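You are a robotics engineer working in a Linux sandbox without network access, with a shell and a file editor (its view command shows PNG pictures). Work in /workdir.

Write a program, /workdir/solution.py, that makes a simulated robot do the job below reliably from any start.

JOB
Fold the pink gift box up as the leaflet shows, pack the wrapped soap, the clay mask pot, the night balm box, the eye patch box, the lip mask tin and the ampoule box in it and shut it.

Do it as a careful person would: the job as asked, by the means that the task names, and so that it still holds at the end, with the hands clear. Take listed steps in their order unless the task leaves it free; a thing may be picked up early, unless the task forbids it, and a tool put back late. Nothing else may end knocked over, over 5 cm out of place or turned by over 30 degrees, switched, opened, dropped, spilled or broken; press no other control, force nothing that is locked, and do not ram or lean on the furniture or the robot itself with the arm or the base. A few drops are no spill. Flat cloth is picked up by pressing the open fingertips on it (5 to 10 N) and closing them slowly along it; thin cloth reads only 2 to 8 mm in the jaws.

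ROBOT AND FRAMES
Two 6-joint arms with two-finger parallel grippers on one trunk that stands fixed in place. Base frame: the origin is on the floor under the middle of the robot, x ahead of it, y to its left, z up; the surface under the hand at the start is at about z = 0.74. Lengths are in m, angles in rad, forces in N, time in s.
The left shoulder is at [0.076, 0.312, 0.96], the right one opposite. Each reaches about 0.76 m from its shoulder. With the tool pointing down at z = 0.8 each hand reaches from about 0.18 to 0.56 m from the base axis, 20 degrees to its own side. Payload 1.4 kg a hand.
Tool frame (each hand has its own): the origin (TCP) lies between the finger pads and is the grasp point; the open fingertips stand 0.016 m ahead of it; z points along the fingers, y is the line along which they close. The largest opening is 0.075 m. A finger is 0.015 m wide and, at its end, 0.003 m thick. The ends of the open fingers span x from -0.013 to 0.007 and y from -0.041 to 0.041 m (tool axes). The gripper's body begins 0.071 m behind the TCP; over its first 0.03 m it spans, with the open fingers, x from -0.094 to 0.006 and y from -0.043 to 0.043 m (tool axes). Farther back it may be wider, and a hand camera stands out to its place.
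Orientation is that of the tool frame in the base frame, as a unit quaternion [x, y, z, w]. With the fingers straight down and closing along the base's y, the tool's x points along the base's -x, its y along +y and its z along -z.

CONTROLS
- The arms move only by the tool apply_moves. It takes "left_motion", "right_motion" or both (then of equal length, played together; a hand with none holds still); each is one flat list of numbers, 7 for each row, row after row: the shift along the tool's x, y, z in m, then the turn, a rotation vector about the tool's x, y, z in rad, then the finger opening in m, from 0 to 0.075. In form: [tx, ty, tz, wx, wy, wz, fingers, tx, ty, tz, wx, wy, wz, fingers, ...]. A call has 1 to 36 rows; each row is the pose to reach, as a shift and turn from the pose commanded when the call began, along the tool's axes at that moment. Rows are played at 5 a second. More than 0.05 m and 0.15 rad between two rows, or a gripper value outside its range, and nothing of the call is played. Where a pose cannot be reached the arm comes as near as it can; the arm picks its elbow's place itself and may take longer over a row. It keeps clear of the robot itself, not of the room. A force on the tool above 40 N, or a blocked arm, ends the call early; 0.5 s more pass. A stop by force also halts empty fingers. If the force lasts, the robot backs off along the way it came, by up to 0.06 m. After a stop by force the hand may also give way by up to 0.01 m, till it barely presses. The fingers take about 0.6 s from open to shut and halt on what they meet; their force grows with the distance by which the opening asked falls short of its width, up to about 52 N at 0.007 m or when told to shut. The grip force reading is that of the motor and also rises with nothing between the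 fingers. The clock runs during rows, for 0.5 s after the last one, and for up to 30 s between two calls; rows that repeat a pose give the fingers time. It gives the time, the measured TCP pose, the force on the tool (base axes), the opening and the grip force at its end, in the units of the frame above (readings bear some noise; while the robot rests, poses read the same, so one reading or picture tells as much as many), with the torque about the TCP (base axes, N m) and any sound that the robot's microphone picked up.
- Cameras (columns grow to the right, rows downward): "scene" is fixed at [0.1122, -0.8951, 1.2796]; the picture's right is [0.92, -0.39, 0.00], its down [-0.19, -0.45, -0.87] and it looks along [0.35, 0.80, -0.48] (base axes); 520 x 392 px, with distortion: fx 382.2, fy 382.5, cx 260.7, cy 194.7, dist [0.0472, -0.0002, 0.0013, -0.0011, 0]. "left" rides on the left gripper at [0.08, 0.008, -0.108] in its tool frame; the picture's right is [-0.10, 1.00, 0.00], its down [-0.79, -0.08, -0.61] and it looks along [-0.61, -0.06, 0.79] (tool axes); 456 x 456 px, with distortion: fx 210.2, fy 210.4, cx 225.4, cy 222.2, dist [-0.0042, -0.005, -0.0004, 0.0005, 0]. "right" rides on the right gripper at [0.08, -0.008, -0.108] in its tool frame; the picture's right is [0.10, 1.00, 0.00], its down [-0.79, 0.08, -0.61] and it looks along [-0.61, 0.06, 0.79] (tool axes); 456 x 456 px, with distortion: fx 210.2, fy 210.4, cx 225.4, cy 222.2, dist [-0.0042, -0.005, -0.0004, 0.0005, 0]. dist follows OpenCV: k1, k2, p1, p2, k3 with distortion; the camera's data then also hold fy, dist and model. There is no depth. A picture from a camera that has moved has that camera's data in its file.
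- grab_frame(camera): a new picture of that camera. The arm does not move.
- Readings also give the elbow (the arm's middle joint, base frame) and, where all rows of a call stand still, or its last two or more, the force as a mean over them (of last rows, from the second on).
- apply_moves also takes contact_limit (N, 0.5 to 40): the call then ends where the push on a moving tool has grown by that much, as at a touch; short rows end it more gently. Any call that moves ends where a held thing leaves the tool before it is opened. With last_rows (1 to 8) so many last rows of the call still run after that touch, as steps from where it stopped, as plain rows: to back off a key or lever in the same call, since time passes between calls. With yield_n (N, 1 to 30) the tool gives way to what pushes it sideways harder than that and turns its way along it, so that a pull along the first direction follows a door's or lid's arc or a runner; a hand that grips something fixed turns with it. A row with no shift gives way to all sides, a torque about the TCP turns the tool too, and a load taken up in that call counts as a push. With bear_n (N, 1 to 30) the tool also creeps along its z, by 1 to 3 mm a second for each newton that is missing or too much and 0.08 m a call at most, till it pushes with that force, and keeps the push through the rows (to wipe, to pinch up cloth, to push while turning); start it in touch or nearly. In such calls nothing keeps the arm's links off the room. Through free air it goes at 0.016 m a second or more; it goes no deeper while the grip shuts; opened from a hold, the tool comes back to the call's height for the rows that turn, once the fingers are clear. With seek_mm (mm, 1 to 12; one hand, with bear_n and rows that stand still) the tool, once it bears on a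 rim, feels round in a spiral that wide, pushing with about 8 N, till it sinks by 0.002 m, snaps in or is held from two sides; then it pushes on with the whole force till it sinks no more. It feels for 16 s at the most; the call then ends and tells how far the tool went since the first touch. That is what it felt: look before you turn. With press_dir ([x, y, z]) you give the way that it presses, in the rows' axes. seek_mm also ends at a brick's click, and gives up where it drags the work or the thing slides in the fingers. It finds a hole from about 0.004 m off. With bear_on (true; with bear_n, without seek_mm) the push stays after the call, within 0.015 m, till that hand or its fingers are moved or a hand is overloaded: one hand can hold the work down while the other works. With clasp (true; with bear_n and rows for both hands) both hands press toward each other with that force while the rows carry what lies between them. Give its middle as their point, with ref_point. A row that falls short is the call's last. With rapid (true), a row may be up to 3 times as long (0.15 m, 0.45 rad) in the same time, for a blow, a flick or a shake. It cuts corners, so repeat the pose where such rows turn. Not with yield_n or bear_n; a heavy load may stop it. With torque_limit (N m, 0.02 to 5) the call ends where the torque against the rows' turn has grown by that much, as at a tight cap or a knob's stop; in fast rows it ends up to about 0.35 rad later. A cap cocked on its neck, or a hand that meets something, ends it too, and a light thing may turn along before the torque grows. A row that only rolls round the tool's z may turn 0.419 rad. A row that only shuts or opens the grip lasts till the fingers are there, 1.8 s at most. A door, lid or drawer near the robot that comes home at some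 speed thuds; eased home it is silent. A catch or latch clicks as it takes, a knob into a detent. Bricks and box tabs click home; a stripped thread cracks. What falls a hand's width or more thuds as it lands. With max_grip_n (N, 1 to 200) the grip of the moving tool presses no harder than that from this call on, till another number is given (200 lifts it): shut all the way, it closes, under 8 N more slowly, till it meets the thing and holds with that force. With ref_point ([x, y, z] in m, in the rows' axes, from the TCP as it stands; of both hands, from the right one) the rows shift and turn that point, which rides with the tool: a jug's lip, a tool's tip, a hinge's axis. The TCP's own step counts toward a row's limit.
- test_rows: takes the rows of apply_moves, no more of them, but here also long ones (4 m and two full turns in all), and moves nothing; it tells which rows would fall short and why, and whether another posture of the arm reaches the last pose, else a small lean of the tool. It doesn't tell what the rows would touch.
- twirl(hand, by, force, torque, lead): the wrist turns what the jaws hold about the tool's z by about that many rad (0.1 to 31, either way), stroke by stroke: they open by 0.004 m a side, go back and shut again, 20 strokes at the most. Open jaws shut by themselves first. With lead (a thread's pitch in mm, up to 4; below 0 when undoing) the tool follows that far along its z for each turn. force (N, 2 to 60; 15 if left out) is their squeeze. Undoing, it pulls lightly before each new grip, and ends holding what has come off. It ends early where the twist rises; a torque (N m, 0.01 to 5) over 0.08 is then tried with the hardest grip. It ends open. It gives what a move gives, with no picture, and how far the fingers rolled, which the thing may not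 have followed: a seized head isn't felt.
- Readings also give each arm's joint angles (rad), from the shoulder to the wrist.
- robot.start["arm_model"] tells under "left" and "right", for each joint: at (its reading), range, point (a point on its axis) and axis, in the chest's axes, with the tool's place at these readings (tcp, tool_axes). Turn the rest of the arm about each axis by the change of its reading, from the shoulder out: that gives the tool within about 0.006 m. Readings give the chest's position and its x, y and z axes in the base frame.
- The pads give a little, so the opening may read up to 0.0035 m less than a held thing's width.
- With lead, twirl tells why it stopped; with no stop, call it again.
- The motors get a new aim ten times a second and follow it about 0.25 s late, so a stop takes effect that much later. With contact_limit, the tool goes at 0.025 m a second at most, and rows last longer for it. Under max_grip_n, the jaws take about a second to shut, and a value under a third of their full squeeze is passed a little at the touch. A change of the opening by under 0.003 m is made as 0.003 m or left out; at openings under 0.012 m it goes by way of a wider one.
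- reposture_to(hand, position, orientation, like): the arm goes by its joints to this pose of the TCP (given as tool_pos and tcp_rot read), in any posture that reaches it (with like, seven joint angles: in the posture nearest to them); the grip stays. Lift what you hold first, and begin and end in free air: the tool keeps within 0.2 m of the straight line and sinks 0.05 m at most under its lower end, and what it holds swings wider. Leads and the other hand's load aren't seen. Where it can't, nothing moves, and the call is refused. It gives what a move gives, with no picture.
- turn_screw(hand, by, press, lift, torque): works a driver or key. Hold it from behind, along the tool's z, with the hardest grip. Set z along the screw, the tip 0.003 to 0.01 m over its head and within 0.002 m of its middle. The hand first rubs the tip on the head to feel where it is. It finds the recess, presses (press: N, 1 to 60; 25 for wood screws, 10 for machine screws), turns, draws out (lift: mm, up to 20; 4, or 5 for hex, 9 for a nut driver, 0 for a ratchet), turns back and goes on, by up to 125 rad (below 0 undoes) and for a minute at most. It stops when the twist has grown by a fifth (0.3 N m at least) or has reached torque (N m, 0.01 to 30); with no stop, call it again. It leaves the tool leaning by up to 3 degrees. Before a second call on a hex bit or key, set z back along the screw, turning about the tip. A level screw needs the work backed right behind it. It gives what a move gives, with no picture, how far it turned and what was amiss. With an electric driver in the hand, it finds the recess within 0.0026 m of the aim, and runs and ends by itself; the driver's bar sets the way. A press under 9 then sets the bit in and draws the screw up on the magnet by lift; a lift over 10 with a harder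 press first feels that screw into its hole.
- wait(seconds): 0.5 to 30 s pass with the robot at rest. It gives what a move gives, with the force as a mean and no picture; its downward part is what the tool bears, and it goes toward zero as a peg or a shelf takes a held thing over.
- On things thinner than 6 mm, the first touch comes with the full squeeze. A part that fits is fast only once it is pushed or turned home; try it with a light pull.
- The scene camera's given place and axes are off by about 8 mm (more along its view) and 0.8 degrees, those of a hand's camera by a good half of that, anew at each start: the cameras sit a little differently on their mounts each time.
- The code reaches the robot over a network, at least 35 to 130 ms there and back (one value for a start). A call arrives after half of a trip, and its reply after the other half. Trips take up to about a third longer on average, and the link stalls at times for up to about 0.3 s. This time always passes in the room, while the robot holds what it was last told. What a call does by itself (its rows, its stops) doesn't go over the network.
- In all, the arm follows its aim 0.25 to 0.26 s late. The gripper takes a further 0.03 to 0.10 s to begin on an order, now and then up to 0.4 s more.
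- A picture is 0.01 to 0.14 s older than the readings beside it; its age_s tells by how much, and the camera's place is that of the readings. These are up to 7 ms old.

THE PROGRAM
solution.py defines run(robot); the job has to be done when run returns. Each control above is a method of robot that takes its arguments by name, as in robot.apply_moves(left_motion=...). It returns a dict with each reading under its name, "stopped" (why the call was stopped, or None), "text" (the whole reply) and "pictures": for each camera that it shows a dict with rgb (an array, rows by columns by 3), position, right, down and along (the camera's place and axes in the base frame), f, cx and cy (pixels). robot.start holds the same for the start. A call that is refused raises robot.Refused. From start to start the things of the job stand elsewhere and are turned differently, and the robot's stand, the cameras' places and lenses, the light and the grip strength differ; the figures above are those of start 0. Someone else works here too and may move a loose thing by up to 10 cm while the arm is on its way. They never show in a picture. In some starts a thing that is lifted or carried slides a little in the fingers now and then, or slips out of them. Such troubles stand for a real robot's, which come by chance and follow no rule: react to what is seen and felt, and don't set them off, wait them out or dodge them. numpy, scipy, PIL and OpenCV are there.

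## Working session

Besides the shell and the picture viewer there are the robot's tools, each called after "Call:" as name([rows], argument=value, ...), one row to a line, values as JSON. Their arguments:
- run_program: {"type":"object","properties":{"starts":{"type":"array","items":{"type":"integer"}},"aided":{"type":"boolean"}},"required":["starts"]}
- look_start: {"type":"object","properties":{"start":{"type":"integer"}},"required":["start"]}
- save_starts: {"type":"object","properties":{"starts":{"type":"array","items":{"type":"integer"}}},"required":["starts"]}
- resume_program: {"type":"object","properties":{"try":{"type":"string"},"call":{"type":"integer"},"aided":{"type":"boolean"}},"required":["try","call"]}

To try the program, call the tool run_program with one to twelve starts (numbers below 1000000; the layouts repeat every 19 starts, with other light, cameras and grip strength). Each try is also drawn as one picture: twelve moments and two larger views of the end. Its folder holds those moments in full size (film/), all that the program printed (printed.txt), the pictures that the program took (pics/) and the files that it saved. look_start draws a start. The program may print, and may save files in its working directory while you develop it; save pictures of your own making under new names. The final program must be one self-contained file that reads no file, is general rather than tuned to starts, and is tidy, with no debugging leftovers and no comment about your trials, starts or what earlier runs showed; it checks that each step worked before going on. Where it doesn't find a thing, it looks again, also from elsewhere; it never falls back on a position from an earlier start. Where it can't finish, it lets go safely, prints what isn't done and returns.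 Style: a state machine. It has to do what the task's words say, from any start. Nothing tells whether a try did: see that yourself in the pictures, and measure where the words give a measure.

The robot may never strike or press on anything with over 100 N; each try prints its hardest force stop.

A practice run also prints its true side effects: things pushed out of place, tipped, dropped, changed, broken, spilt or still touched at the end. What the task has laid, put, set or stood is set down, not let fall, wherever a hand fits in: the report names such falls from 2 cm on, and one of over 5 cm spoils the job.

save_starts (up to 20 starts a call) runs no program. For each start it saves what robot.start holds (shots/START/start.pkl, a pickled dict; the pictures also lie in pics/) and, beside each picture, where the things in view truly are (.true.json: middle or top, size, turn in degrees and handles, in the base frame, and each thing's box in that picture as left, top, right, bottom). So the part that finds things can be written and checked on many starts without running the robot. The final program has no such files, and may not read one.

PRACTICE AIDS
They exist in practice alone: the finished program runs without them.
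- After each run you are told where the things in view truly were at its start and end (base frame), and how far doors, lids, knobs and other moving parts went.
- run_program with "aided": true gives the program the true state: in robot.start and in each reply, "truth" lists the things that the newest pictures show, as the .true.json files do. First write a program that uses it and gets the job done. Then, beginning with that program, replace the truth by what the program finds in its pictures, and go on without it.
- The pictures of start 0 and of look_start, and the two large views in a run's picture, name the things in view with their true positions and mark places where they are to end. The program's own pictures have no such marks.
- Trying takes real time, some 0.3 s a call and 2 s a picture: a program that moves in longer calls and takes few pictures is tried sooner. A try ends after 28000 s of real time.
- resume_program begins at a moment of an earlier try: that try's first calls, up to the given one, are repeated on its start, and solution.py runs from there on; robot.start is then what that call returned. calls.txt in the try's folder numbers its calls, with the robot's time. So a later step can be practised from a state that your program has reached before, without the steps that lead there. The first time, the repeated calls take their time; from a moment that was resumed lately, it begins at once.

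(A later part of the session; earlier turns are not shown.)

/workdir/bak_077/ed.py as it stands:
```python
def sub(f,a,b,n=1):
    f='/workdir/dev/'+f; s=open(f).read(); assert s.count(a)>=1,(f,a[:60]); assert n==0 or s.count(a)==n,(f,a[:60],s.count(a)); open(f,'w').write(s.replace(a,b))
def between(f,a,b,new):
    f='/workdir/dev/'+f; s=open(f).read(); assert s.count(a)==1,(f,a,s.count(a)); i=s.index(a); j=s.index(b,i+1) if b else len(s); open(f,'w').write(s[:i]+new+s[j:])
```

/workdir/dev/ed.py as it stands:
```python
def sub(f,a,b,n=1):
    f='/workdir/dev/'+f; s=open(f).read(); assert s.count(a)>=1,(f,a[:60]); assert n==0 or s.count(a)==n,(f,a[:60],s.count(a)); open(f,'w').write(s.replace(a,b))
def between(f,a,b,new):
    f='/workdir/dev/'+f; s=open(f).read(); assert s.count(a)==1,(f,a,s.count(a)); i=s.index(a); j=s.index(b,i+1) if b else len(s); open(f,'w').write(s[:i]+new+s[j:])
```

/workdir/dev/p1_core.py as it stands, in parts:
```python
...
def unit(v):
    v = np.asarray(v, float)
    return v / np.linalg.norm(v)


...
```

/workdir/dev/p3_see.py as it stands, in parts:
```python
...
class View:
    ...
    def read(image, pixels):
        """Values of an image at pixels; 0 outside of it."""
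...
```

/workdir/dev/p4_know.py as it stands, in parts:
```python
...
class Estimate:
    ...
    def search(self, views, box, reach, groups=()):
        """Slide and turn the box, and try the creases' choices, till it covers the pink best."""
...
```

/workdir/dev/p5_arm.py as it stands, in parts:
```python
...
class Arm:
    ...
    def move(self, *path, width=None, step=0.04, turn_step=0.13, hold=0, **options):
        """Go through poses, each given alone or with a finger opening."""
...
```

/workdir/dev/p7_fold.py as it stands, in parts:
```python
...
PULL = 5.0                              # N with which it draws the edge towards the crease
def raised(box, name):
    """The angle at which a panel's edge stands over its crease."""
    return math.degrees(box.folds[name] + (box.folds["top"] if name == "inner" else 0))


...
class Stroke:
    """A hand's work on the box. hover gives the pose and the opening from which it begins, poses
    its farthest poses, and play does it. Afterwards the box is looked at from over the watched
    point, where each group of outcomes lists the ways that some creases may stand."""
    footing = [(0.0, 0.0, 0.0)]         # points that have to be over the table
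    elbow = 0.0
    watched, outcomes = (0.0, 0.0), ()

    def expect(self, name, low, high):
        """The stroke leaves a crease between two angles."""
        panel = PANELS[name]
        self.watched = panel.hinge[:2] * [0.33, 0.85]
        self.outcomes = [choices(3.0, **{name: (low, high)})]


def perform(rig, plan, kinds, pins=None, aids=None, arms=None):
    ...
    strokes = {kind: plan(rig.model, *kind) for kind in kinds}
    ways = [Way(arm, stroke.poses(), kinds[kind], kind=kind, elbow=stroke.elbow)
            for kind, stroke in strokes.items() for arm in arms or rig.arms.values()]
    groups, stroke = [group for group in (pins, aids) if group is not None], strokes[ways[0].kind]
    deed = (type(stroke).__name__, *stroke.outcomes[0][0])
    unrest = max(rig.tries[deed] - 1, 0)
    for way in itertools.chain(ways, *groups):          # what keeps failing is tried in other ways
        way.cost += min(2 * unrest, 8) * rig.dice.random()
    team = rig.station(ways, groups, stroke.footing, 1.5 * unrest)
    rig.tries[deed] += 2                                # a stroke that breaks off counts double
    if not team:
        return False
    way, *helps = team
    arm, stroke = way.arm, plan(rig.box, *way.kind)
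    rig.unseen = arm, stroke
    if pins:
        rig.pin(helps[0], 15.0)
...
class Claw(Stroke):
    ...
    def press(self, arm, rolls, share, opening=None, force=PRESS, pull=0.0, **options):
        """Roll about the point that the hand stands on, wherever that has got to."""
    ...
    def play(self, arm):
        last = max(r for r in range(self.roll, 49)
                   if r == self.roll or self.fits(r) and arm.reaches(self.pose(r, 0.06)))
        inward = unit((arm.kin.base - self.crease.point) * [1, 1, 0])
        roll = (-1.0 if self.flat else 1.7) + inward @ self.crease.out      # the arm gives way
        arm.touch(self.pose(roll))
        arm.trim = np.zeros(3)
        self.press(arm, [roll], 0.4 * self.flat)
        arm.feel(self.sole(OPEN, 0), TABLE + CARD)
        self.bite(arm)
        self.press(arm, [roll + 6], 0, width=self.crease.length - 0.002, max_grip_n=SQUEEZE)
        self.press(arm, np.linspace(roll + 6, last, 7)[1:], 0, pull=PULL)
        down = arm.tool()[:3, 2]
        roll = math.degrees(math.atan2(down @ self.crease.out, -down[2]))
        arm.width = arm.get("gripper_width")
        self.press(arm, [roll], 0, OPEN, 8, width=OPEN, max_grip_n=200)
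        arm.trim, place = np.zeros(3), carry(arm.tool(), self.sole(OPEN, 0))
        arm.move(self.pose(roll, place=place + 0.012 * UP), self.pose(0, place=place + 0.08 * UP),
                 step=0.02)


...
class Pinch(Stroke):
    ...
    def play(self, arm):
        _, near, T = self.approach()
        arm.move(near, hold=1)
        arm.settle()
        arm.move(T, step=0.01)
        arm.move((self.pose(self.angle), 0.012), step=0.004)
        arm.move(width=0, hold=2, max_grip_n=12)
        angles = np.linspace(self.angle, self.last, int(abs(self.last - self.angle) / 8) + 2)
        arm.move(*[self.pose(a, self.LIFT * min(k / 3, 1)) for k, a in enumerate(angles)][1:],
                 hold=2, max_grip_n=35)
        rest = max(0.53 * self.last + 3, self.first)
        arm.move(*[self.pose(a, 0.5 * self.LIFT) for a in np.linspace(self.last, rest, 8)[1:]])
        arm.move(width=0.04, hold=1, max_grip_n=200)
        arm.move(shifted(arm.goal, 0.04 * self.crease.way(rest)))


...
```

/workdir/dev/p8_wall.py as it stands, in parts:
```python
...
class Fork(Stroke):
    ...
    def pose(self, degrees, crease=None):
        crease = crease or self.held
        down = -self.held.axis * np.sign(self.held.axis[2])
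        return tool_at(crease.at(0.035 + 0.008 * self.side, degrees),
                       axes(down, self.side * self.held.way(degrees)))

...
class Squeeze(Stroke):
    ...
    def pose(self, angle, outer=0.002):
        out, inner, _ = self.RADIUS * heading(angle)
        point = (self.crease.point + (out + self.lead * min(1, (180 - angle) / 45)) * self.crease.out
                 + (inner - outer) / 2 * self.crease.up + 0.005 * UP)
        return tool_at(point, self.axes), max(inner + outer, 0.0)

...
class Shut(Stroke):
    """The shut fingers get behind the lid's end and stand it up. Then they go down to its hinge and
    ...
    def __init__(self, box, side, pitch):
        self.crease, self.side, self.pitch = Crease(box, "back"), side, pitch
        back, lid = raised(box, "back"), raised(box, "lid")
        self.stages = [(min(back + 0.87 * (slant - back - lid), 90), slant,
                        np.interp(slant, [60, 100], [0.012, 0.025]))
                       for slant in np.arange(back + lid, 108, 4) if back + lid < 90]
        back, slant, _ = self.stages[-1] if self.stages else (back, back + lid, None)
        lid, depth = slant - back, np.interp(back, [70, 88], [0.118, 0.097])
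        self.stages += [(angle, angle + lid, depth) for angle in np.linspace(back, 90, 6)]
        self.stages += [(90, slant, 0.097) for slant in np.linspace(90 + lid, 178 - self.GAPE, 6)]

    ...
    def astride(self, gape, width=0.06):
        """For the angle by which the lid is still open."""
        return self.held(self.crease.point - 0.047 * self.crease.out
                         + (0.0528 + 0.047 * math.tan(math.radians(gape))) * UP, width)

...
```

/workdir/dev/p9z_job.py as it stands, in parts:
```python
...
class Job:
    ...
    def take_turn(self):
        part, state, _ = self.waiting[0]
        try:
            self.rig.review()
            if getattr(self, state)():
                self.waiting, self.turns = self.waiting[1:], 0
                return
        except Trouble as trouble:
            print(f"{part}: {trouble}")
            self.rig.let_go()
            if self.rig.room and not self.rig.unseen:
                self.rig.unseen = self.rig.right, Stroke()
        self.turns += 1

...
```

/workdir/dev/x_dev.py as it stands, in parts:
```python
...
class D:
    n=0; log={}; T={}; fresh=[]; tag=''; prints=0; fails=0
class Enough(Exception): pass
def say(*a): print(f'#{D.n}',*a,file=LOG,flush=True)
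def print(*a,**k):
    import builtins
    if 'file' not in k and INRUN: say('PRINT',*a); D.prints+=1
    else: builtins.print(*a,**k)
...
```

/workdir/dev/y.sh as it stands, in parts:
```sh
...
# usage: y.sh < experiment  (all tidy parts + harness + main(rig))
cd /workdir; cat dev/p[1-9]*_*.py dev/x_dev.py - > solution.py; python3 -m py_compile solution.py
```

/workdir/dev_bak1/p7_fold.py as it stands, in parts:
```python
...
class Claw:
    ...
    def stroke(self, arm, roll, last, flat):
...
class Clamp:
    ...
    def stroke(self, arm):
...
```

```bash
cd /workdir; cat > /tmp/ed1.py <<'EOF'
exec(open('/workdir/dev/ed.py').read())
sub('p7_fold.py','''        inward = unit((arm.kin.base - self.crease.point) * [1, 1, 0])
        roll = (-1.0 if self.flat else 1.7) + inward @ self.crease.out      # the arm gives way
''','''        inward = unit((arm.kin.base - self.crease.point) * [1, 1, 0]) @ self.crease.out
        roll = (-1.0 if self.flat else 1.7) + inward                        # the arm gives way
''')
sub('p7_fold.py','''        self.press(arm, np.linspace(roll + 6, last, 7)[1:], 0, pull=PULL)
''','''        self.press(arm, np.linspace(roll + 6, last, 7)[1:], 0,
                   pull=np.interp(inward, [-0.85, -0.5, 0.5], [0.0, 0.8 * PULL, PULL]))
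''')
EOF
python3 /tmp/ed1.py; cat dev/p5_arm.py; sed -n 535,600p runs/077_start12/log.txt | cut -c1-170 | grep -n -i -B3 -A2 "STOP" | head -40
```

```text
# ---------------------------------------------------------------- the arms

STIFFNESS = np.array([180.0, 330.0, 160.0, 20.0, 10.0, 10.0])      # of the joints, N m per rad
FLEX = 0.00012                          # m per N that the links give, unseen by the motors
ELBOW_RANGE = (0.6, 2.78)
SLAB = 0.21                             # low down, the hands keep ahead of the robot's base plate
BULK = np.array([[0.08, 0.0, -0.108], [-0.04, 0.05, -0.085], [-0.04, -0.05, -0.085],
                 [-0.09, 0.0, -0.085], [-0.04, 0.0, -0.17]])        # camera, palm and wrist
RADII = np.array([50, 50, 54, 40, 40, 50, 35, 45, 22, 22, 40, 40, 35]) / 1000   # of an arm's balls
LIMBS = ([0, 2], [2, 5], [5, 6, 7], [6, 7, 12], [6, 10, 11])        # the balls that hang together
AROUND = np.array([unit(way) for way in itertools.product((-1, 0, 1), repeat=3) if any(way)])


def arms_apart(first, second):
    """The least gap between one arm's balls at some poses and the other's at some others.
    Axes of the second before that of its poses are kept."""
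    between = cdist(second.reshape(-1, 3), first.reshape(-1, 3)) - np.tile(RADII, len(first))
    return (between.min(1).reshape(second.shape[:-1]) - RADII).min((-2, -1))


def touches(poses, width, points, margin):
    """Whether a hand at any of some poses comes that near to any of some points."""
    poses = np.reshape(poses, (-1, 4, 4))
    x, y, z = np.moveaxis((points - poses[:, None, :3, 3]) @ poses[:, :3, :3], -1, 0)
    back, aside = TIP[2] - z, np.abs(y) - width / 2
    finger = ((back > -margin) & (x < 0.007 + margin) & (x > -0.004 - 0.9 * back - 1.3 * margin)
              & (x > -0.06 - margin) & (aside > -margin)
              & (aside < np.interp(back, [0, 0.03, 0.066], [0.003, 0.006, 0.021]) + margin))
    palm = ((np.abs(back - 0.11) < 0.03 + margin) & (np.abs(x + 0.04) < 0.055 + margin)
            & (np.abs(y) < 0.052 + margin))
    camera = np.hypot(np.hypot(x - np.clip(x, 0, 0.08), y), back - 0.124) < 0.035 + margin
    wrist = (back > 0.11) & (np.hypot(x + 0.035, y) < 0.042 + margin)
    return bool((finger | palm | camera | wrist).any())


def rows_through(stops, step, turn_step):
    """Poses with finger openings, in short steps from the first of some stops through the rest."""
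    rows = []
    for (before, opening), (after, width) in itertools.pairwise(stops):
        count = max(1, math.ceil(max(np.array(apart(before, after)) / [step, turn_step])))
        rows += [(blend(before, after, t), opening + t * (width - opening))
                 for t in np.arange(1, count + 1) / count]
    return rows


class Trouble(Exception):
    """A step can't be done as it was planned."""


class Halt(Trouble):
    """The robot didn't play a move to its end."""


class Slip(Halt):
    """What the fingers held has left them."""


class Arm:
    """Moves one hand along true tool poses."""

    def __init__(self, rig, hand):
        self.rig, self.hand = rig, hand
        self.kin = Kinematics(rig.robot.start, hand)
        self.aim = self.kin.home            # commanded pose, as the motors see it
        self.width = OPEN                   # commanded opening
        self.goal = self.kin.home           # true pose that was last asked for
        self.trim = np.zeros(3)             # makes up for the joints' friction and sag
        self.mounts = []                    # fits of how the camera sits on the hand
        self.laden = False                  # whether it carries one of the goods

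    def get(self, name):
        return self.rig.reading[f"{self.hand}_{name}"]

    def joints(self):
        return np.array(self.get("joint angles"))[Kinematics.JOINTS]

    def read_pose(self):
        return pose(Rotation.from_quat(self.get("tcp_rot")).as_matrix(), self.get("tool_pos"))

    def error(self, q):
        """Twist from the pose that the motors tell to the true one."""
        return self.rig.estimate.arm_error(self.hand, self.kin.jacobian(q))

    def tool(self):
        T = self.read_pose()
        return twisted(T, self.error(self.joints()), T[:3, 3])

    def view(self, picture):
        """A picture of this hand's camera, placed as well as the fingers in it tell."""
        tool, width = self.read_pose(), self.get("gripper_width")
        if len(self.mounts) < 16:
            self.mounts.append(fit_mount(picture, tool, width))
        best = sorted(self.mounts, key=lambda fit: -fit[1])[:len(self.mounts) // 2 + 1]
        view = View(picture, self.hand)
        seat = inverse(tool) @ view.pose
        view.pose = view.given = tool @ twisted(seat, np.median([twist for twist, _ in best], 0),
                                                seat[:3, 3])
        view.pivot, view.gain = tool[:3, 3], Estimate.arm_gain(self.kin.jacobian(self.joints()))
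        hide_fingers(view, tool, width)
        view.hide(carry(tool, [[0.007, y, z] for y in (-0.2, 0.2) for z in (-0.055, -0.13)]), 4)
        return view

    def hide(self, view):
        """Leave the arm out of a picture from elsewhere."""
        hide_fingers(view, self.tool(), self.get("gripper_width"))
        hulls = self.kin.balls(self.tool())[:, None] + 0.9 * RADII[:, None, None] * AROUND
        for limb in LIMBS:
            view.hide(hulls[limb].reshape(-1, 3), 1)

    def reaches(self, poses, spare=0.0):
        """Whether the arm can take a pose, or each of an array of them, with room to spare."""
        poses, error = np.asarray(poses), self.rig.estimate.mean[ERRORS[self.hand]]
        q = self.kin.solve(poses - pose(p=error[6:]) + np.eye(4)) - error[:6]
        low, high = self.kin.range.T
        bulk = poses[..., :3, :3] @ BULK.T + poses[..., :3, 3:]
        clear = (bulk[..., 0, :] > SLAB + spare) | (bulk[..., 2, :] > TABLE + 0.17)
        if self.rig.room:
            clear &= self.rig.room.spares(bulk.swapaxes(-1, -2))
        return ((np.minimum(q - low, high - q).min(-1) > 0.08 + 5 * spare) & clear.all(-1)
                & (q[..., 2] > ELBOW_RANGE[0] + 16 * spare) & (q[..., 2] < ELBOW_RANGE[1] - 6 * spare)
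                & (bulk[..., 2, :].min(-1) > TABLE + 0.035) & (poses[..., 0, 3] > SLAB - 0.03))

    def effort(self, poses):
        """How far the joints have to go to each pose."""
        return np.abs((self.kin.solve(poses) - self.joints()) * [2, 2, 2, 1, 1, 0.5]).sum(-1)

    def pressing(self, T, point, force):
        """The pose to ask for so that the tool stands at T while a force acts on it at a point."""
        q = self.kin.solve(T)
        give = self.kin.jacobian(q).T @ np.r_[force, np.cross(point - T[:3, 3], force)] / STIFFNESS
        return self.kin.forward(q - give) @ inverse(self.kin.forward(q)) @ T

    def touch(self, T, force=7.0):
        """Come down to about a pose, till the fingers stand on what is there."""
        self.move(shifted(T, 0.011 * UP), step=0.022, hold=1)
        self.settle()
        free = self.get("force")[2]
        for depth in np.arange(-0.001, 0.012, 0.002):
            self.move(shifted(T, -depth * UP), step=0.006)
            if self.get("force")[2] - free > force:
                break

    def feel(self, point, height):
        """A point of the hand stands on something that high: learn from it how the arm is off."""
        T, gain = self.tool(), Estimate.arm_gain(self.kin.jacobian(self.joints()))
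        point = carry(T, point)
        miss = height - point[2] - FLEX * (self.get("force")[2] - 2)
        if abs(miss) < 0.008:
            slopes = gain[2] + np.cross(point - T[:3, 3], UP) @ gain[3:]
            self.rig.estimate.learn(self.hand, slopes, miss, 0.001)
            self.goal = self.tool() @ inverse(T) @ self.goal

    def bear(self, T, point, force):
        """Come down to about a pose, and press with that force on a point under the fingers."""
        self.touch(T, 5.0)
        sunk = (self.tool()[2, 3] - T[2, 3]) * UP
        self.move(self.pressing(shifted(T, sunk), point + sunk, force * UP), step=0.005, hold=1)
        for _ in range(3):
            if self.keep(None, force):
                break
            self.move(hold=1)

    def keep(self, T, force):
        """While pressing down, trim the aim towards that force and towards the place of a pose.
        It tells whether the force was right already."""
        softness = (self.kin.jacobian(self.joints())[2] ** 2 / STIFFNESS).sum() + FLEX
        missing = force + 2 - self.get("force")[2]          # the joints' friction reads as 2 N
        self.trim = self.trim - UP * np.clip(0.4 * missing * softness, -0.003, 0.003)
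        if T is not None:
            miss = (T[:3, 3] - self.tool()[:3, 3]) * [1, 1, 0]
            self.trim = self.trim + np.clip(0.7 * miss, -0.008, 0.008)
        return abs(missing) < 4.5

    def move(self, *path, width=None, step=0.04, turn_step=0.13, hold=0, **options):
        """Go through poses, each given alone or with a finger opening."""
        self.width = self.width if width is None else width
        stops = [(self.aim, self.width)]
        for item in path or [self.goal]:
            self.goal, self.width = item if isinstance(item, tuple) else (item, self.width)
            stops.append((self.motor_pose(self.goal), self.width))
        rows = rows_through(stops, step, turn_step) + stops[-1:] * hold
        while rows:
            rows = self.play(rows[:36], options) + rows[36:]

    def motor_pose(self, T):
        return twisted(T, np.r_[self.trim, 0, 0, 0] - self.error(self.kin.solve(T)), T[:3, 3])

    def motion(self, rows):
        back, flat = inverse(self.aim), []
        for T, width in rows:
            D = back @ T
            flat += [*D[:3, 3], *rot_log(D[:3, :3]), min(max(width, 0.0), OPEN)]
        return {self.hand + "_motion": [float(x) for x in flat]}

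    def play(self, rows, options):
        """It gives the rows that are still to be played. The robot also stops where a panel gives
        way under the fingers, and that is no reason to give up."""
        self.rig.call("apply_moves", **self.motion(rows), **options)
        self.aim, other = rows[-1][0], self.other
        stopped = self.rig.reading["stopped"] or ""
        if "left the tool" in stopped and not self.laden:
            self.aim, other.aim = self.read_pose(), other.read_pose()
            other.move()
            rest = rows[int(re.search(r"\d+", stopped)[0]) - 1:] or rows[-1:]
            return rows_through([(self.aim, rest[0][1]), rest[0]], 0.02, 0.13) + rest[1:]
        if stopped or "out of reach" in self.rig.reading["text"]:
            for arm in (self, other) if stopped else [self]:
                arm.resume()
            kind = Slip if "left the tool" in stopped else Halt
            raise kind(f"the {self.hand} hand was stopped: {stopped or 'out of reach'}")
        return []

    def resume(self):
        """After a stop the command is where the hand has got to."""
        self.aim, self.goal, self.trim = self.read_pose(), self.tool(), np.zeros(3)

    def settle(self, within=0.0015):
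        """In free air, take out what the tool is off its goal."""
        for _ in range(2):
            miss = self.goal[:3, 3] - self.tool()[:3, 3]
            if np.linalg.norm(miss) > 0.02:
                goal = self.goal
                self.resume()
                self.move(goal, hold=1)
            elif np.linalg.norm(miss) > within:
                self.trim = self.trim + 0.8 * miss
                self.move(hold=1)

    def route(self, T, since=None):
        """The way to a pose by the joints, no lower than its lower end where that can be."""
        since = self.goal if since is None else since
        start, end = self.kin.solve([since, T])
        lowest, path = min(since[2, 3], T[2, 3]), []
        for t in np.linspace(0, 1, int(np.abs(end - start).max() / 0.11) + 2)[1:]:
            between = self.kin.forward(start + t * (end - start))
            raised = shifted(between, UP * max(0.0, lowest - between[2, 3]))
            path.append(raised if self.reaches(raised) else between)
        return path

    def travel(self, T, width=None):
        self.trim = np.zeros(3)
        self.move(*self.route(T), width=width, step=0.048, turn_step=0.145, hold=1)
        for _ in range(2):
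            if apart(self.tool(), T)[0] > 0.015:
                self.move(hold=3)

    @property
    def berth(self):
        """Where the hand waits, over its own base."""
        side = np.sign(self.kin.base[1])
        return tool_at([0.26, 0.38 * side, TABLE + 0.2], axes(-UP, [-1.0, 0.0, 0.0]))

    def lift_off(self):
        """Stop pressing down, without dragging what is under the fingers."""
        here = self.tool()
        self.trim = np.zeros(3)
        self.move(shifted(here, 0.003 * UP), shifted(here, 0.015 * UP), step=0.008)

    def lifted(self, T, height):
        """A pose straight over another, or over it and in where the arm is too short, with the tip
        at least that high."""
        way = max(TABLE + height - carry(T, TIP)[2], 0.0) * UP
        inward = unit((self.kin.base - T[:3, 3]) * [1, 1, 0])
        poses = [shifted(T, way + k * inward) for k in np.arange(0, 0.1, 0.01)]
        good = self.reaches(poses)
        return poses[int(np.argmax(good))] if way.any() and good.any() else T

    def rise(self, height):
        T = self.lifted(self.goal, height)
        if T is not self.goal:
            self.move(T)

    @property
    def other(self):
        return self.rig.right if self is self.rig.left else self.rig.left

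    def gap(self, poses):
        """How near the arm comes to the other one at some poses."""
        return arms_apart(self.kin.balls(poses), self.other.kin.balls([self.other.goal]))

    def free_to(self, T):
        """Whether the hand can rise and go to a pose without coming near the other arm."""
        over = self.lifted(self.goal, 0.1)
        return self.gap([over] + self.route(T, over)) > min(0.012, self.gap([self.goal]) - 0.002)

    def back_out(self):
        """Take a short step that the robot allows: up, back along the fingers, and away from the
        other arm."""
        low = carry(self.goal, TIP)[2] < TABLE + 0.1
        wanted = unit(1.5 * UP - self.goal[:3, 2] if low else (self.berth - self.goal)[:3, 3] + 0.01 * UP)
        ways = np.vstack([wanted, AROUND[AROUND[:, 2] > -0.1 * (not low) - 0.01]])
        poses = np.array([shifted(self.goal, 0.035 * way) for way in ways])
        merit = ways @ wanted + self.reaches(poses) + [40 * min(self.gap([T]), 0.02) for T in poses]
        for T in poses[np.argsort(-merit)]:
            rows = self.motion([(self.motor_pose(T), self.width)])
            if "fall short" not in self.rig.call("test_rows", **rows)["text"]:
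                return self.move(T, step=0.02)
37-#555   play<perform r tip [ 287 -321    7] err [-3  0  0] w 43.7 g 0 F [-1  0  2] [412 -106 0 y0 t0] near=89 far=89 inner=93 nw=31 nbe=92 fbe=93
38-#556   play<perform r tip [ 287 -320    7] err [5 1 4] w 16.9 g 43 F [-9 -7 33] [412 -107 0 y0 t0] near=89 far=89 inner=93 nw=36 nbe=92 fbe=93
39-#557   play<perform r tip [ 290 -320   10] err [8 0 7] w 17.2 g 12 F [-5 -3 14] [412 -107 0 y0 t0] near=89 far=89 inner=93 nw=36 nbe=92 fbe=93
40:#557 STOP stopped in row 1 (right hand): the force on the tool passed its limit at 44 N (the readings are from after the
41:#557 PRINT fold the lid's wings and flap: the right hand was stopped: stopped in row 1 (right hand): the force on the tool passed its limit at 44 N (the readings are from
42-#558   let_go<take_turn l tip [262 378 201] err [-1  0  0] w 74.9 g 0 F [1 0 2] [412 -107 0 y0 t0] near=89 far=89 inner=93 nw=36 nbe=92 fbe=93
43-#559   let_go<take_turn r tip [ 287 -319    8] err [-3  1 -2] w 37.2 g 0 F [-1  0  0] [412 -107 0 y0 t0] near=89 far=89 inner=93 nw=31 nbe=92 fbe=93
```

```bash
cd /workdir; for f in runs/077_start*/log.txt; do grep -A16 "STROKE Pinch" $f | python3 -c "
import sys,re
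L=sys.stdin.read().split('\n'); 
for i,l in enumerate(L):
    m=re.search(r'w ([\d.]+) g (\d+) F \[(.*?)\]',l)
    if m and 'play<perform' in l and 10<float(m[1])<30 and 'w 4' in L[i-1]:
        n=re.search(r'w ([\d.]+) g (\d+) F \[(.*?)\]',L[i+1]); a=re.findall(r'(nw|fw|flap)=(\d+)',L[i-1]); b=re.findall(r'(nw|fw|flap)=(\d+)',L[i+1])
        ch=[(x[0],x[1],y[1]) for x,y in zip(a,b) if x!=y]
        print('$f'[14:-8],l.split()[0],'z',re.search(r'tip \[.*?(\d+)\]',l)[1],m[1],m[2],m[3].split()[-1],'->',n and (n[1],n[2],n[3].split()[-1]),ch)
"; done
```

```text
0 #525 z 13 10.9 6 8 -> None []
0 #620 z 12 13.8 18 13 -> ('13.8', '16', '14') [('fw', '31', '40')]
0 #698 z 12 15.1 23 15 -> ('15.1', '11', '17') [('flap', '31', '36')]
1 #698 z 10 14.0 23 20 -> ('14.6', '14', '18') [('nw', '28', '30')]
1 #772 z 19 10.8 9 4 -> None []
10 #704 z 8 14.5 16 10 -> ('14.5', '16', '10') []
10 #759 z 9 15.5 26 13 -> ('15.6', '12', '12') [('fw', '28', '27')]
10 #824 z 9 16.0 30 13 -> ('16.0', '11', '14') []
11 #553 z 10 15.6 29 15 -> ('16.0', '12', '15') [('nw', '25', '23')]
11 #626 z 4 12.5 1 2 -> ('0.0', '20', '2') [('fw', '14', '12')]
11 #660 z 13 14.0 16 13 -> ('14.0', '10', '12') [('fw', '38', '45')]
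12 #556 z 7 16.9 43 33 -> ('17.2', '12', '14') [('nw', '31', '36')]
12 #588 z 15 11.7 6 5 -> None []
12 #618 z 14 13.8 26 18 -> ('14.0', '14', '17') [('nw', '30', '39')]
12 #726 z 13 12.5 20 14 -> ('12.5', '12', '14') [('fw', '30', '43')]
12 #780 z 11 13.3 28 18 -> ('13.8', '14', '16') [('flap', '31', '35')]
13 #546 z 18 12.0 6 1 -> None []
13 #621 z 3 11.8 1 3 -> ('9.1', '9', '4') [('fw', '16', '7')]
13 #657 z 13 12.7 19 15 -> ('13.4', '14', '14') [('fw', '36', '45')]
2 #526 z 8 15.2 38 21 -> ('15.8', '14', '18') [('nw', '26', '25')]
2 #605 z 11 14.0 24 14 -> ('14.0', '13', '16') [('fw', '31', '38')]
2 #657 z 9 17.0 56 30 -> ('14.7', '16', '28') [('flap', '31', '36')]
3 #892 z 7 16.3 32 19 -> ('16.7', '13', '15') [('nw', '25', '21')]
3 #997 z 6 11.8 0 3 -> ('9.1', '8', '3') [('fw', '12', '8')]
3 #1051 z 12 14.8 24 17 -> ('14.8', '12', '18') [('flap', '31', '40')]
5 #525 z 9 15.7 25 14 -> ('15.7', '11', '14') [('nw', '25', '23')]
5 #621 z 14 14.0 11 9 -> ('14.0', '10', '10') [('nw', '97', '96'), ('fw', '37', '46')]
5 #675 z 12 15.1 25 16 -> ('15.4', '11', '16') [('flap', '28', '35')]
6 #758 z 11 15.4 31 17 -> ('15.6', '13', '17') []
6 #844 z 13 14.4 21 14 -> ('14.4', '11', '14') [('fw', '32', '39')]
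6 #901 z 11 15.1 29 16 -> ('15.6', '13', '15') [('flap', '26', '29')]
8 #664 z 11 14.7 47 27 -> ('14.3', '15', '22') [('nw', '28', '31')]
8 #717 z 12 12.9 22 15 -> ('13.3', '11', '14') [('fw', '33', '42')]
9 #478 z 7 18.2 54 30 -> ('17.5', '12', '29') [('nw', '28', '30')]
9 #577 z 8 14.2 9 6 -> ('14.2', '8', '6') [('fw', '24', '19')]
9 #629 z 11 15.1 22 15 -> ('15.2', '11', '15') [('flap', '31', '36')]
```

```bash
cd /workdir; cat > /tmp/ed1.py <<'EOF'
exec(open('/workdir/dev/ed.py').read())
sub('p7_fold.py','arm.move((self.pose(self.angle), 0.012), step=0.004)','arm.move((self.pose(self.angle), 0.018), step=0.004)')
sub('p7_fold.py','''    elbow = 0.0
    watched''','''    elbow = 0.0
    stay = 0.0                          # what speaks against moving the box for it
    watched''')
sub('p7_fold.py','stroke.footing, 1.5 * unrest)','stroke.footing, 1.5 * unrest - stroke.stay)')
sub('p8_wall.py','''        back, lid = raised(box, "back"), raised(box, "lid")
        self.stages''','''        back, lid = raised(box, "back"), raised(box, "lid")
        self.stay = 30.0 * (back + lid > 70)
        self.stages''')
sub('p9z_job.py','''        except Trouble as trouble:
''','''        except Exception as trouble:
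''')
sub('x_dev.py','class Enough(Exception)','class Enough(BaseException)')
sub('x_dev.py','''say('PRINT',*a); D.prints+=1''','''
        say('PRINT',*a); D.prints+=1; import sys; e=sys.exc_info()[1]
        if e is not None and not isinstance(e,Trouble): say('CRASH',traceback.format_exc())''')
EOF
python3 /tmp/ed1.py; grep -n -A6 "^def print" dev/x_dev.py; cat > /tmp/e.py <<'EOF'
MAXT=2300
MAXFAIL=4
_close=Shut.close
def _bad_close(S,arm,nudge,gape,lag):
    if os.getcwd().split('_')[-1] in('start21','start31') and not hasattr(D,'sab'):
        D.sab=1; say('SABOTAGE')
        for g in (20,10,0,-5): arm.move(S.astride(g-lag),step=0.004,hold=1)
        arm.move(S.astride(0,0.07),S.astride(55,0.07),step=0.015)
    else: _close(S,arm,nudge,gape,lag)
Shut.close=_bad_close
EOF
dev/y.sh < /tmp/e.py; timeout 100 python3 /tmp/dry.py "[0,8]" | cut -c1-300
```

```text
15:def print(*a,**k):
16-    import builtins
17-    if 'file' not in k and INRUN: 
18-        say('PRINT',*a); D.prints+=1; import sys; e=sys.exc_info()[1]
19-        if e is not None and not isinstance(e,Trouble): say('CRASH',traceback.format_exc())
20-    else: builtins.print(*a,**k)
21-_call=Rig.call
0 42,-21,4 Cl0 Scr1/43 >39,-21,4 Cl0 Scr3/30 | For4/47 For4/25 For1/42 Sqr0/35 For1/37 Sqr0/33 | Cl7 Scl1/35 >39,-12,-10 Lil4/35 >41,-12,-1 Tul3/32 | Cl0 >35,-25,27 Pi3 Cl1 >35,-21,13 Cl0 >29,-21,4 Pi0 Cl0 Cl1 Pi0 | >38,-12,4 Ho1/27 | Sh2/57 | 8s
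8 49,-12,-22 >52,-21,-9 Cl3 Scr2/39 >40,-30,5 Cl0 Scr3/30 | For3/30 For3/16 For2/48 Sqr1/44 For2/52 Sqr1/78 | Cl7 >40,-21,19 Scl1/35 >40,-12,33 Lil5/30 >42,-12,23 Tul3/29 | Cl4 >39,-21,37 Pi6 Cl2 >39,-21,10 Cl0 >48,-17,-45 Pi0 Cl0 >54,-17,-32 Cl1 Pi0 | >48,-8,-45 Ho4/33 | >45,-8,-18 Sh2/56 | 10s
```

Call:
run_program(starts=[21,22,23,26,27,30,31,33,34,35,36,37], aided=true)

```text
start 21: the program ran to its end; ended at 1731 s after 1170 calls; force stops 0; side effects: none; picture: runs/078_start21/film.png
truly, at the start (base frame, m): pink gift box middle [0.385, -0.135, 0.741], turned 151.0 degrees; wrapped soap middle [0.51, 0.266, 0.755], turned -89.0 degrees; pink gift box inside top [0.384, -0.136, 0.742], turned 151.0 degrees; clay mask pot middle [0.519, 0.176, 0.755], turned -72.0 degrees; night balm box middle [0.598, 0.184, 0.755], turned -90.0 degrees; eye patch box middle [0.43, 0.258, 0.754], turned -80.0 degrees; lip mask tin middle [0.439, 0.168, 0.753], turned -93.0 degrees; ampoule box middle [0.59, 0.274, 0.753], turned -81.0 degrees; pink gift box right side middle [0.278, -0.076, 0.741], turned to 0.0 degrees (shut 90.0, open 0.0); pink gift box right back ear middle [0.23, -0.164, 0.741], turned to 0.0 degrees (shut 90.0, open 0.0); pink gift box right front ear middle [0.327, 0.013, 0.741], turned to -0.0 degrees (shut 90.0, open 0.0); pink gift box back wall middle [0.336, -0.223, 0.741], turned to -0.0 degrees (shut 90.0, open 0.0); pink gift box front wall middle [0.433, -0.047, 0.741], turned to -0.0 degrees (shut 90.0, open 0.0); pink gift box wall top middle [0.447, -0.022, 0.741], turned to -0.0 degrees (shut 90.0, open 0.0); pink gift box right lid wing middle [0.189, -0.257, 0.741], turned to 0.0 degrees (shut 90.0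, open 0.0); pink gift box inner wall middle [0.46, 0.003, 0.741], turned to -0.0 degrees (shut 90.0, open 0.0)
truly, at the end (base frame, m): pink gift box middle [0.384, -0.016, 0.741], turned 174.0 degrees; clay mask pot middle [0.332, 0.019, 0.753], turned -78.0 degrees; night balm box middle [0.442, 0.013, 0.753], turned 175.0 degrees; lip mask tin middle [0.389, 0.015, 0.751], turned 126.0 degrees; pink gift box back wall middle [0.377, -0.091, 0.767], turned to 87.8 degrees (shut 90.0, open 0.0); goods tray middle [0.514, 0.221, 0.747], turned -84.0 degrees; pink gift box wall top middle [0.391, 0.056, 0.793], turned to 88.9 degrees (shut 90.0, open 0.0); pink gift box front wall middle [0.392, 0.059, 0.767], turned to 89.5 degrees (shut 90.0, open 0.0); pink gift box inner wall middle [0.391, 0.053, 0.768], turned to 90.5 degrees (shut 90.0, open 0.0); pink gift box lid flap middle [0.391, 0.05, 0.765], turned to 85.1 degrees (shut 90.0, open 0.0); pink gift box lid middle [0.384, -0.021, 0.79], turned to 94.7 degrees (shut 90.0, open 0.0); pink gift box right lid wing middle [0.292, -0.01, 0.77], turned to 90.2 degrees (shut 90.0, open 0.0); pink gift box right side middle [0.289, -0.007, 0.767], turned to 90.4 degrees (shut 90.0, open 0.0)
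truly, parts that move: pink gift box right side turns from 90 (shut) to 0 (open) degrees: 0 at the start, 0 to 155.3 on the way, 90.4 at the end; pink gift box right back ear turns from 90 (shut) to 0 (open) degrees: 0 at the start, -34.1 to 172 on the way, 89.5 at the end; pink gift box right front ear turns from 90 (shut) to 0 (open) degrees: -0 at the start, -33.7 to 142.5 on the way, 89.6 at the end; pink gift box back wall turns from 90 (shut) to 0 (open) degrees: -0 at the start, -1.3 to 90.6 on the way, 87.8 at the end; pink gift box front wall turns from 90 (shut) to 0 (open) degrees: -0 at the start, -1.7 to 91.3 on the way, 89.5 at the end; pink gift box wall top turns from 90 (shut) to 0 (open) degrees: -0 at the start, -2 to 91.1 on the way, 88.9 at the end; pink gift box right lid wing turns from 90 (shut) to 0 (open) degrees: 0 at the start, 0 to 172 on the way, 90.2 at the end; pink gift box inner wall turns from 90 (shut) to 0 (open) degrees: -0 at the start, -0 to 156.4 on the way, 90.5 at the end

start 22: the program ran to its end; ended at 1421 s after 906 calls; force stops 0; side effects: none; picture: runs/078_start22/film.png
truly, at the start (base frame, m): pink gift box middle [0.382, -0.294, 0.741], turned -160.0 degrees; wrapped soap middle [0.455, 0.121, 0.755], turned -90.0 degrees; pink gift box inside top [0.382, -0.295, 0.742], turned -160.0 degrees; clay mask pot middle [0.463, 0.031, 0.755], turned -73.0 degrees; night balm box middle [0.542, 0.038, 0.755], turned -91.0 degrees; eye patch box middle [0.375, 0.114, 0.754], turned -81.0 degrees; lip mask tin middle [0.383, 0.025, 0.753], turned -94.0 degrees; ampoule box middle [0.535, 0.128, 0.753], turned -82.0 degrees; pink gift box inner wall middle [0.329, -0.146, 0.741], turned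 to -0.0 degrees (shut 90.0, open 0.0); pink gift box wall top middle [0.339, -0.172, 0.741], turned to -0.0 degrees (shut 90.0, open 0.0); pink gift box front wall middle [0.348, -0.199, 0.741], turned to -0.0 degrees (shut 90.0, open 0.0); pink gift box right front ear middle [0.233, -0.239, 0.741], turned to -0.0 degrees (shut 90.0, open 0.0); pink gift box left front ear middle [0.462, -0.157, 0.741], turned to -0.0 degrees (shut 90.0, open 0.0); pink gift box right side middle [0.267, -0.335, 0.741], turned to 0.0 degrees (shut 90.0, open 0.0); pink gift box left side middle [0.497, -0.253, 0.741], turned to 0.0 degrees (shut 90.0, open 0.0); pink gift box back wall middle [0.416, -0.389, 0.741], turned to -0.0 degrees (shut 90.0, open 0.0)
truly, at the end (base frame, m): pink gift box middle [0.372, -0.153, 0.741], turned -168.0 degrees; pink gift box right back ear middle [0.32, -0.237, 0.766], turned to 89.6 degrees (shut 90.0, open 0.0); pink gift box back wall middle [0.387, -0.227, 0.767], turned to 87.8 degrees (shut 90.0, open 0.0); pink gift box right lid wing middle [0.283, -0.174, 0.77], turned to 93.0 degrees (shut 90.0, open 0.0); pink gift box right side middle [0.279, -0.172, 0.767], turned to 91.4 degrees (shut 90.0, open 0.0); pink gift box lid middle [0.373, -0.158, 0.79], turned to 94.7 degrees (shut 90.0, open 0.0); pink gift box wall top middle [0.358, -0.082, 0.793], turned to 93.4 degrees (shut 90.0, open 0.0); pink gift box lid flap middle [0.359, -0.088, 0.765], turned to 85.1 degrees (shut 90.0, open 0.0); pink gift box inner wall middle [0.358, -0.085, 0.767], turned to 85.8 degrees (shut 90.0, open 0.0); pink gift box front wall middle [0.357, -0.08, 0.767], turned to 89.5 degrees (shut 90.0, open 0.0); pink gift box left side middle [0.466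, -0.134, 0.767], turned to 90.2 degrees (shut 90.0, open 0.0); goods tray middle [0.459, 0.075, 0.747], turned -85.0 degrees
truly, parts that move: pink gift box inner wall turns from 90 (shut) to 0 (open) degrees: -0 at the start, -0.1 to 156.4 on the way, 85.8 at the end; pink gift box wall top turns from 90 (shut) to 0 (open) degrees: -0 at the start, -1.9 to 95.4 on the way, 93.4 at the end; pink gift box front wall turns from 90 (shut) to 0 (open) degrees: -0 at the start, -1.7 to 90.7 on the way, 89.5 at the end; pink gift box right front ear turns from 90 (shut) to 0 (open) degrees: -0 at the start, -51.9 to 143 on the way, 89.6 at the end; pink gift box left front ear turns from 90 (shut) to 0 (open) degrees: -0 at the start, -26.8 to 147 on the way, 89.6 at the end; pink gift box right side turns from 90 (shut) to 0 (open) degrees: 0 at the start, 0 to 158.5 on the way, 91.4 at the end; pink gift box left side turns from 90 (shut) to 0 (open) degrees: 0 at the start, 0 to 152.6 on the way, 90.2 at the end; pink gift box back wall turns from 90 (shut) to 0 (open) degrees: -0 at the start, -0.5 to 90.5 on the way, 87.8 at the end

start 23: the program ran to its end; ended at 1684 s after 1035 calls; force stops 0; side effects: none; picture: runs/078_start23/film.png
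truly, at the start (base frame, m): pink gift box middle [0.374, -0.272, 0.741], turned 165.0 degrees; wrapped soap middle [0.525, 0.121, 0.755], turned -101.0 degrees; pink gift box inside top [0.374, -0.273, 0.742], turned 165.0 degrees; clay mask pot middle [0.515, 0.032, 0.755], turned -84.0 degrees; night balm box middle [0.595, 0.023, 0.755], turned -102.0 degrees; eye patch box middle [0.445, 0.13, 0.754], turned -92.0 degrees; lip mask tin middle [0.436, 0.04, 0.753], turned -105.0 degrees; ampoule box middle [0.604, 0.112, 0.753], turned -93.0 degrees; pink gift box right front ear middle [0.284, -0.142, 0.741], turned to -0.0 degrees (shut 90.0, open 0.0); pink gift box right side middle [0.257, -0.239, 0.741], turned to -0.0 degrees (shut 90.0, open 0.0); pink gift box front wall middle [0.401, -0.175, 0.741], turned to -0.0 degrees (shut 90.0, open 0.0); pink gift box wall top middle [0.409, -0.147, 0.741], turned to -0.0 degrees (shut 90.0, open 0.0); pink gift box inner wall middle [0.416, -0.12, 0.741], turned to -0.0 degrees (shut 90.0, open 0.0); pink gift box right back ear middle [0.231, -0.336, 0.741], turned to 0.0 degrees (shut 90.0, open 0.0); pink gift box left front ear middle [0.519, -0.206, 0.741], turned to -0.0 degrees (shut 90.0, open 0.0); pink gift box back wall middle [0.348, -0.369, 0.741], turned to -0.0 degrees (shut 90.0, open 0.0)
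truly, at the end (base frame, m): pink gift box middle [0.412, -0.125, 0.741], turned 168.0 degrees; pink gift box back wall middle [0.396, -0.199, 0.767], turned to 87.8 degrees (shut 90.0, open 0.0); pink gift box lid middle [0.411, -0.13, 0.79], turned to 94.6 degrees (shut 90.0, open 0.0); pink gift box right lid wing middle [0.321, -0.108, 0.77], turned to 89.2 degrees (shut 90.0, open 0.0); pink gift box right side middle [0.319, -0.105, 0.767], turned to 91.4 degrees (shut 90.0, open 0.0); pink gift box left side middle [0.506, -0.145, 0.767], turned to 89.6 degrees (shut 90.0, open 0.0); pink gift box wall top middle [0.427, -0.054, 0.793], turned to 87.8 degrees (shut 90.0, open 0.0); pink gift box lid flap middle [0.426, -0.06, 0.765], turned to 85.1 degrees (shut 90.0, open 0.0); pink gift box inner wall middle [0.427, -0.057, 0.768], turned to 91.5 degrees (shut 90.0, open 0.0); pink gift box front wall middle [0.428, -0.052, 0.767], turned to 89.5 degrees (shut 90.0, open 0.0); goods tray middle [0.52, 0.076, 0.747], turned -96.0 degrees
truly, parts that move: pink gift box right front ear turns from 90 (shut) to 0 (open) degrees: -0 at the start, -40.9 to 145.6 on the way, 89.6 at the end; pink gift box right side turns from 90 (shut) to 0 (open) degrees: -0 at the start, -0 to 157.3 on the way, 91.4 at the end; pink gift box front wall turns from 90 (shut) to 0 (open) degrees: -0 at the start, -1.9 to 91.1 on the way, 89.5 at the end; pink gift box wall top turns from 90 (shut) to 0 (open) degrees: -0 at the start, -1.9 to 89.9 on the way, 87.8 at the end; pink gift box inner wall turns from 90 (shut) to 0 (open) degrees: -0 at the start, -0 to 156.5 on the way, 91.5 at the end; pink gift box right back ear turns from 90 (shut) to 0 (open) degrees: 0 at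 the start, -41.3 to 172 on the way, 89.9 at the end; pink gift box left front ear turns from 90 (shut) to 0 (open) degrees: -0 at the start, -17.5 to 146.1 on the way, 89.6 at the end; pink gift box back wall turns from 90 (shut) to 0 (open) degrees: -0 at the start, -1.9 to 90.5 on the way, 87.8 at the end

start 26: the program ran to its end; ended at 2028 s after 1262 calls; force stops 1, the hardest at 40 N; side effects: none; picture: runs/078_start26/film.png
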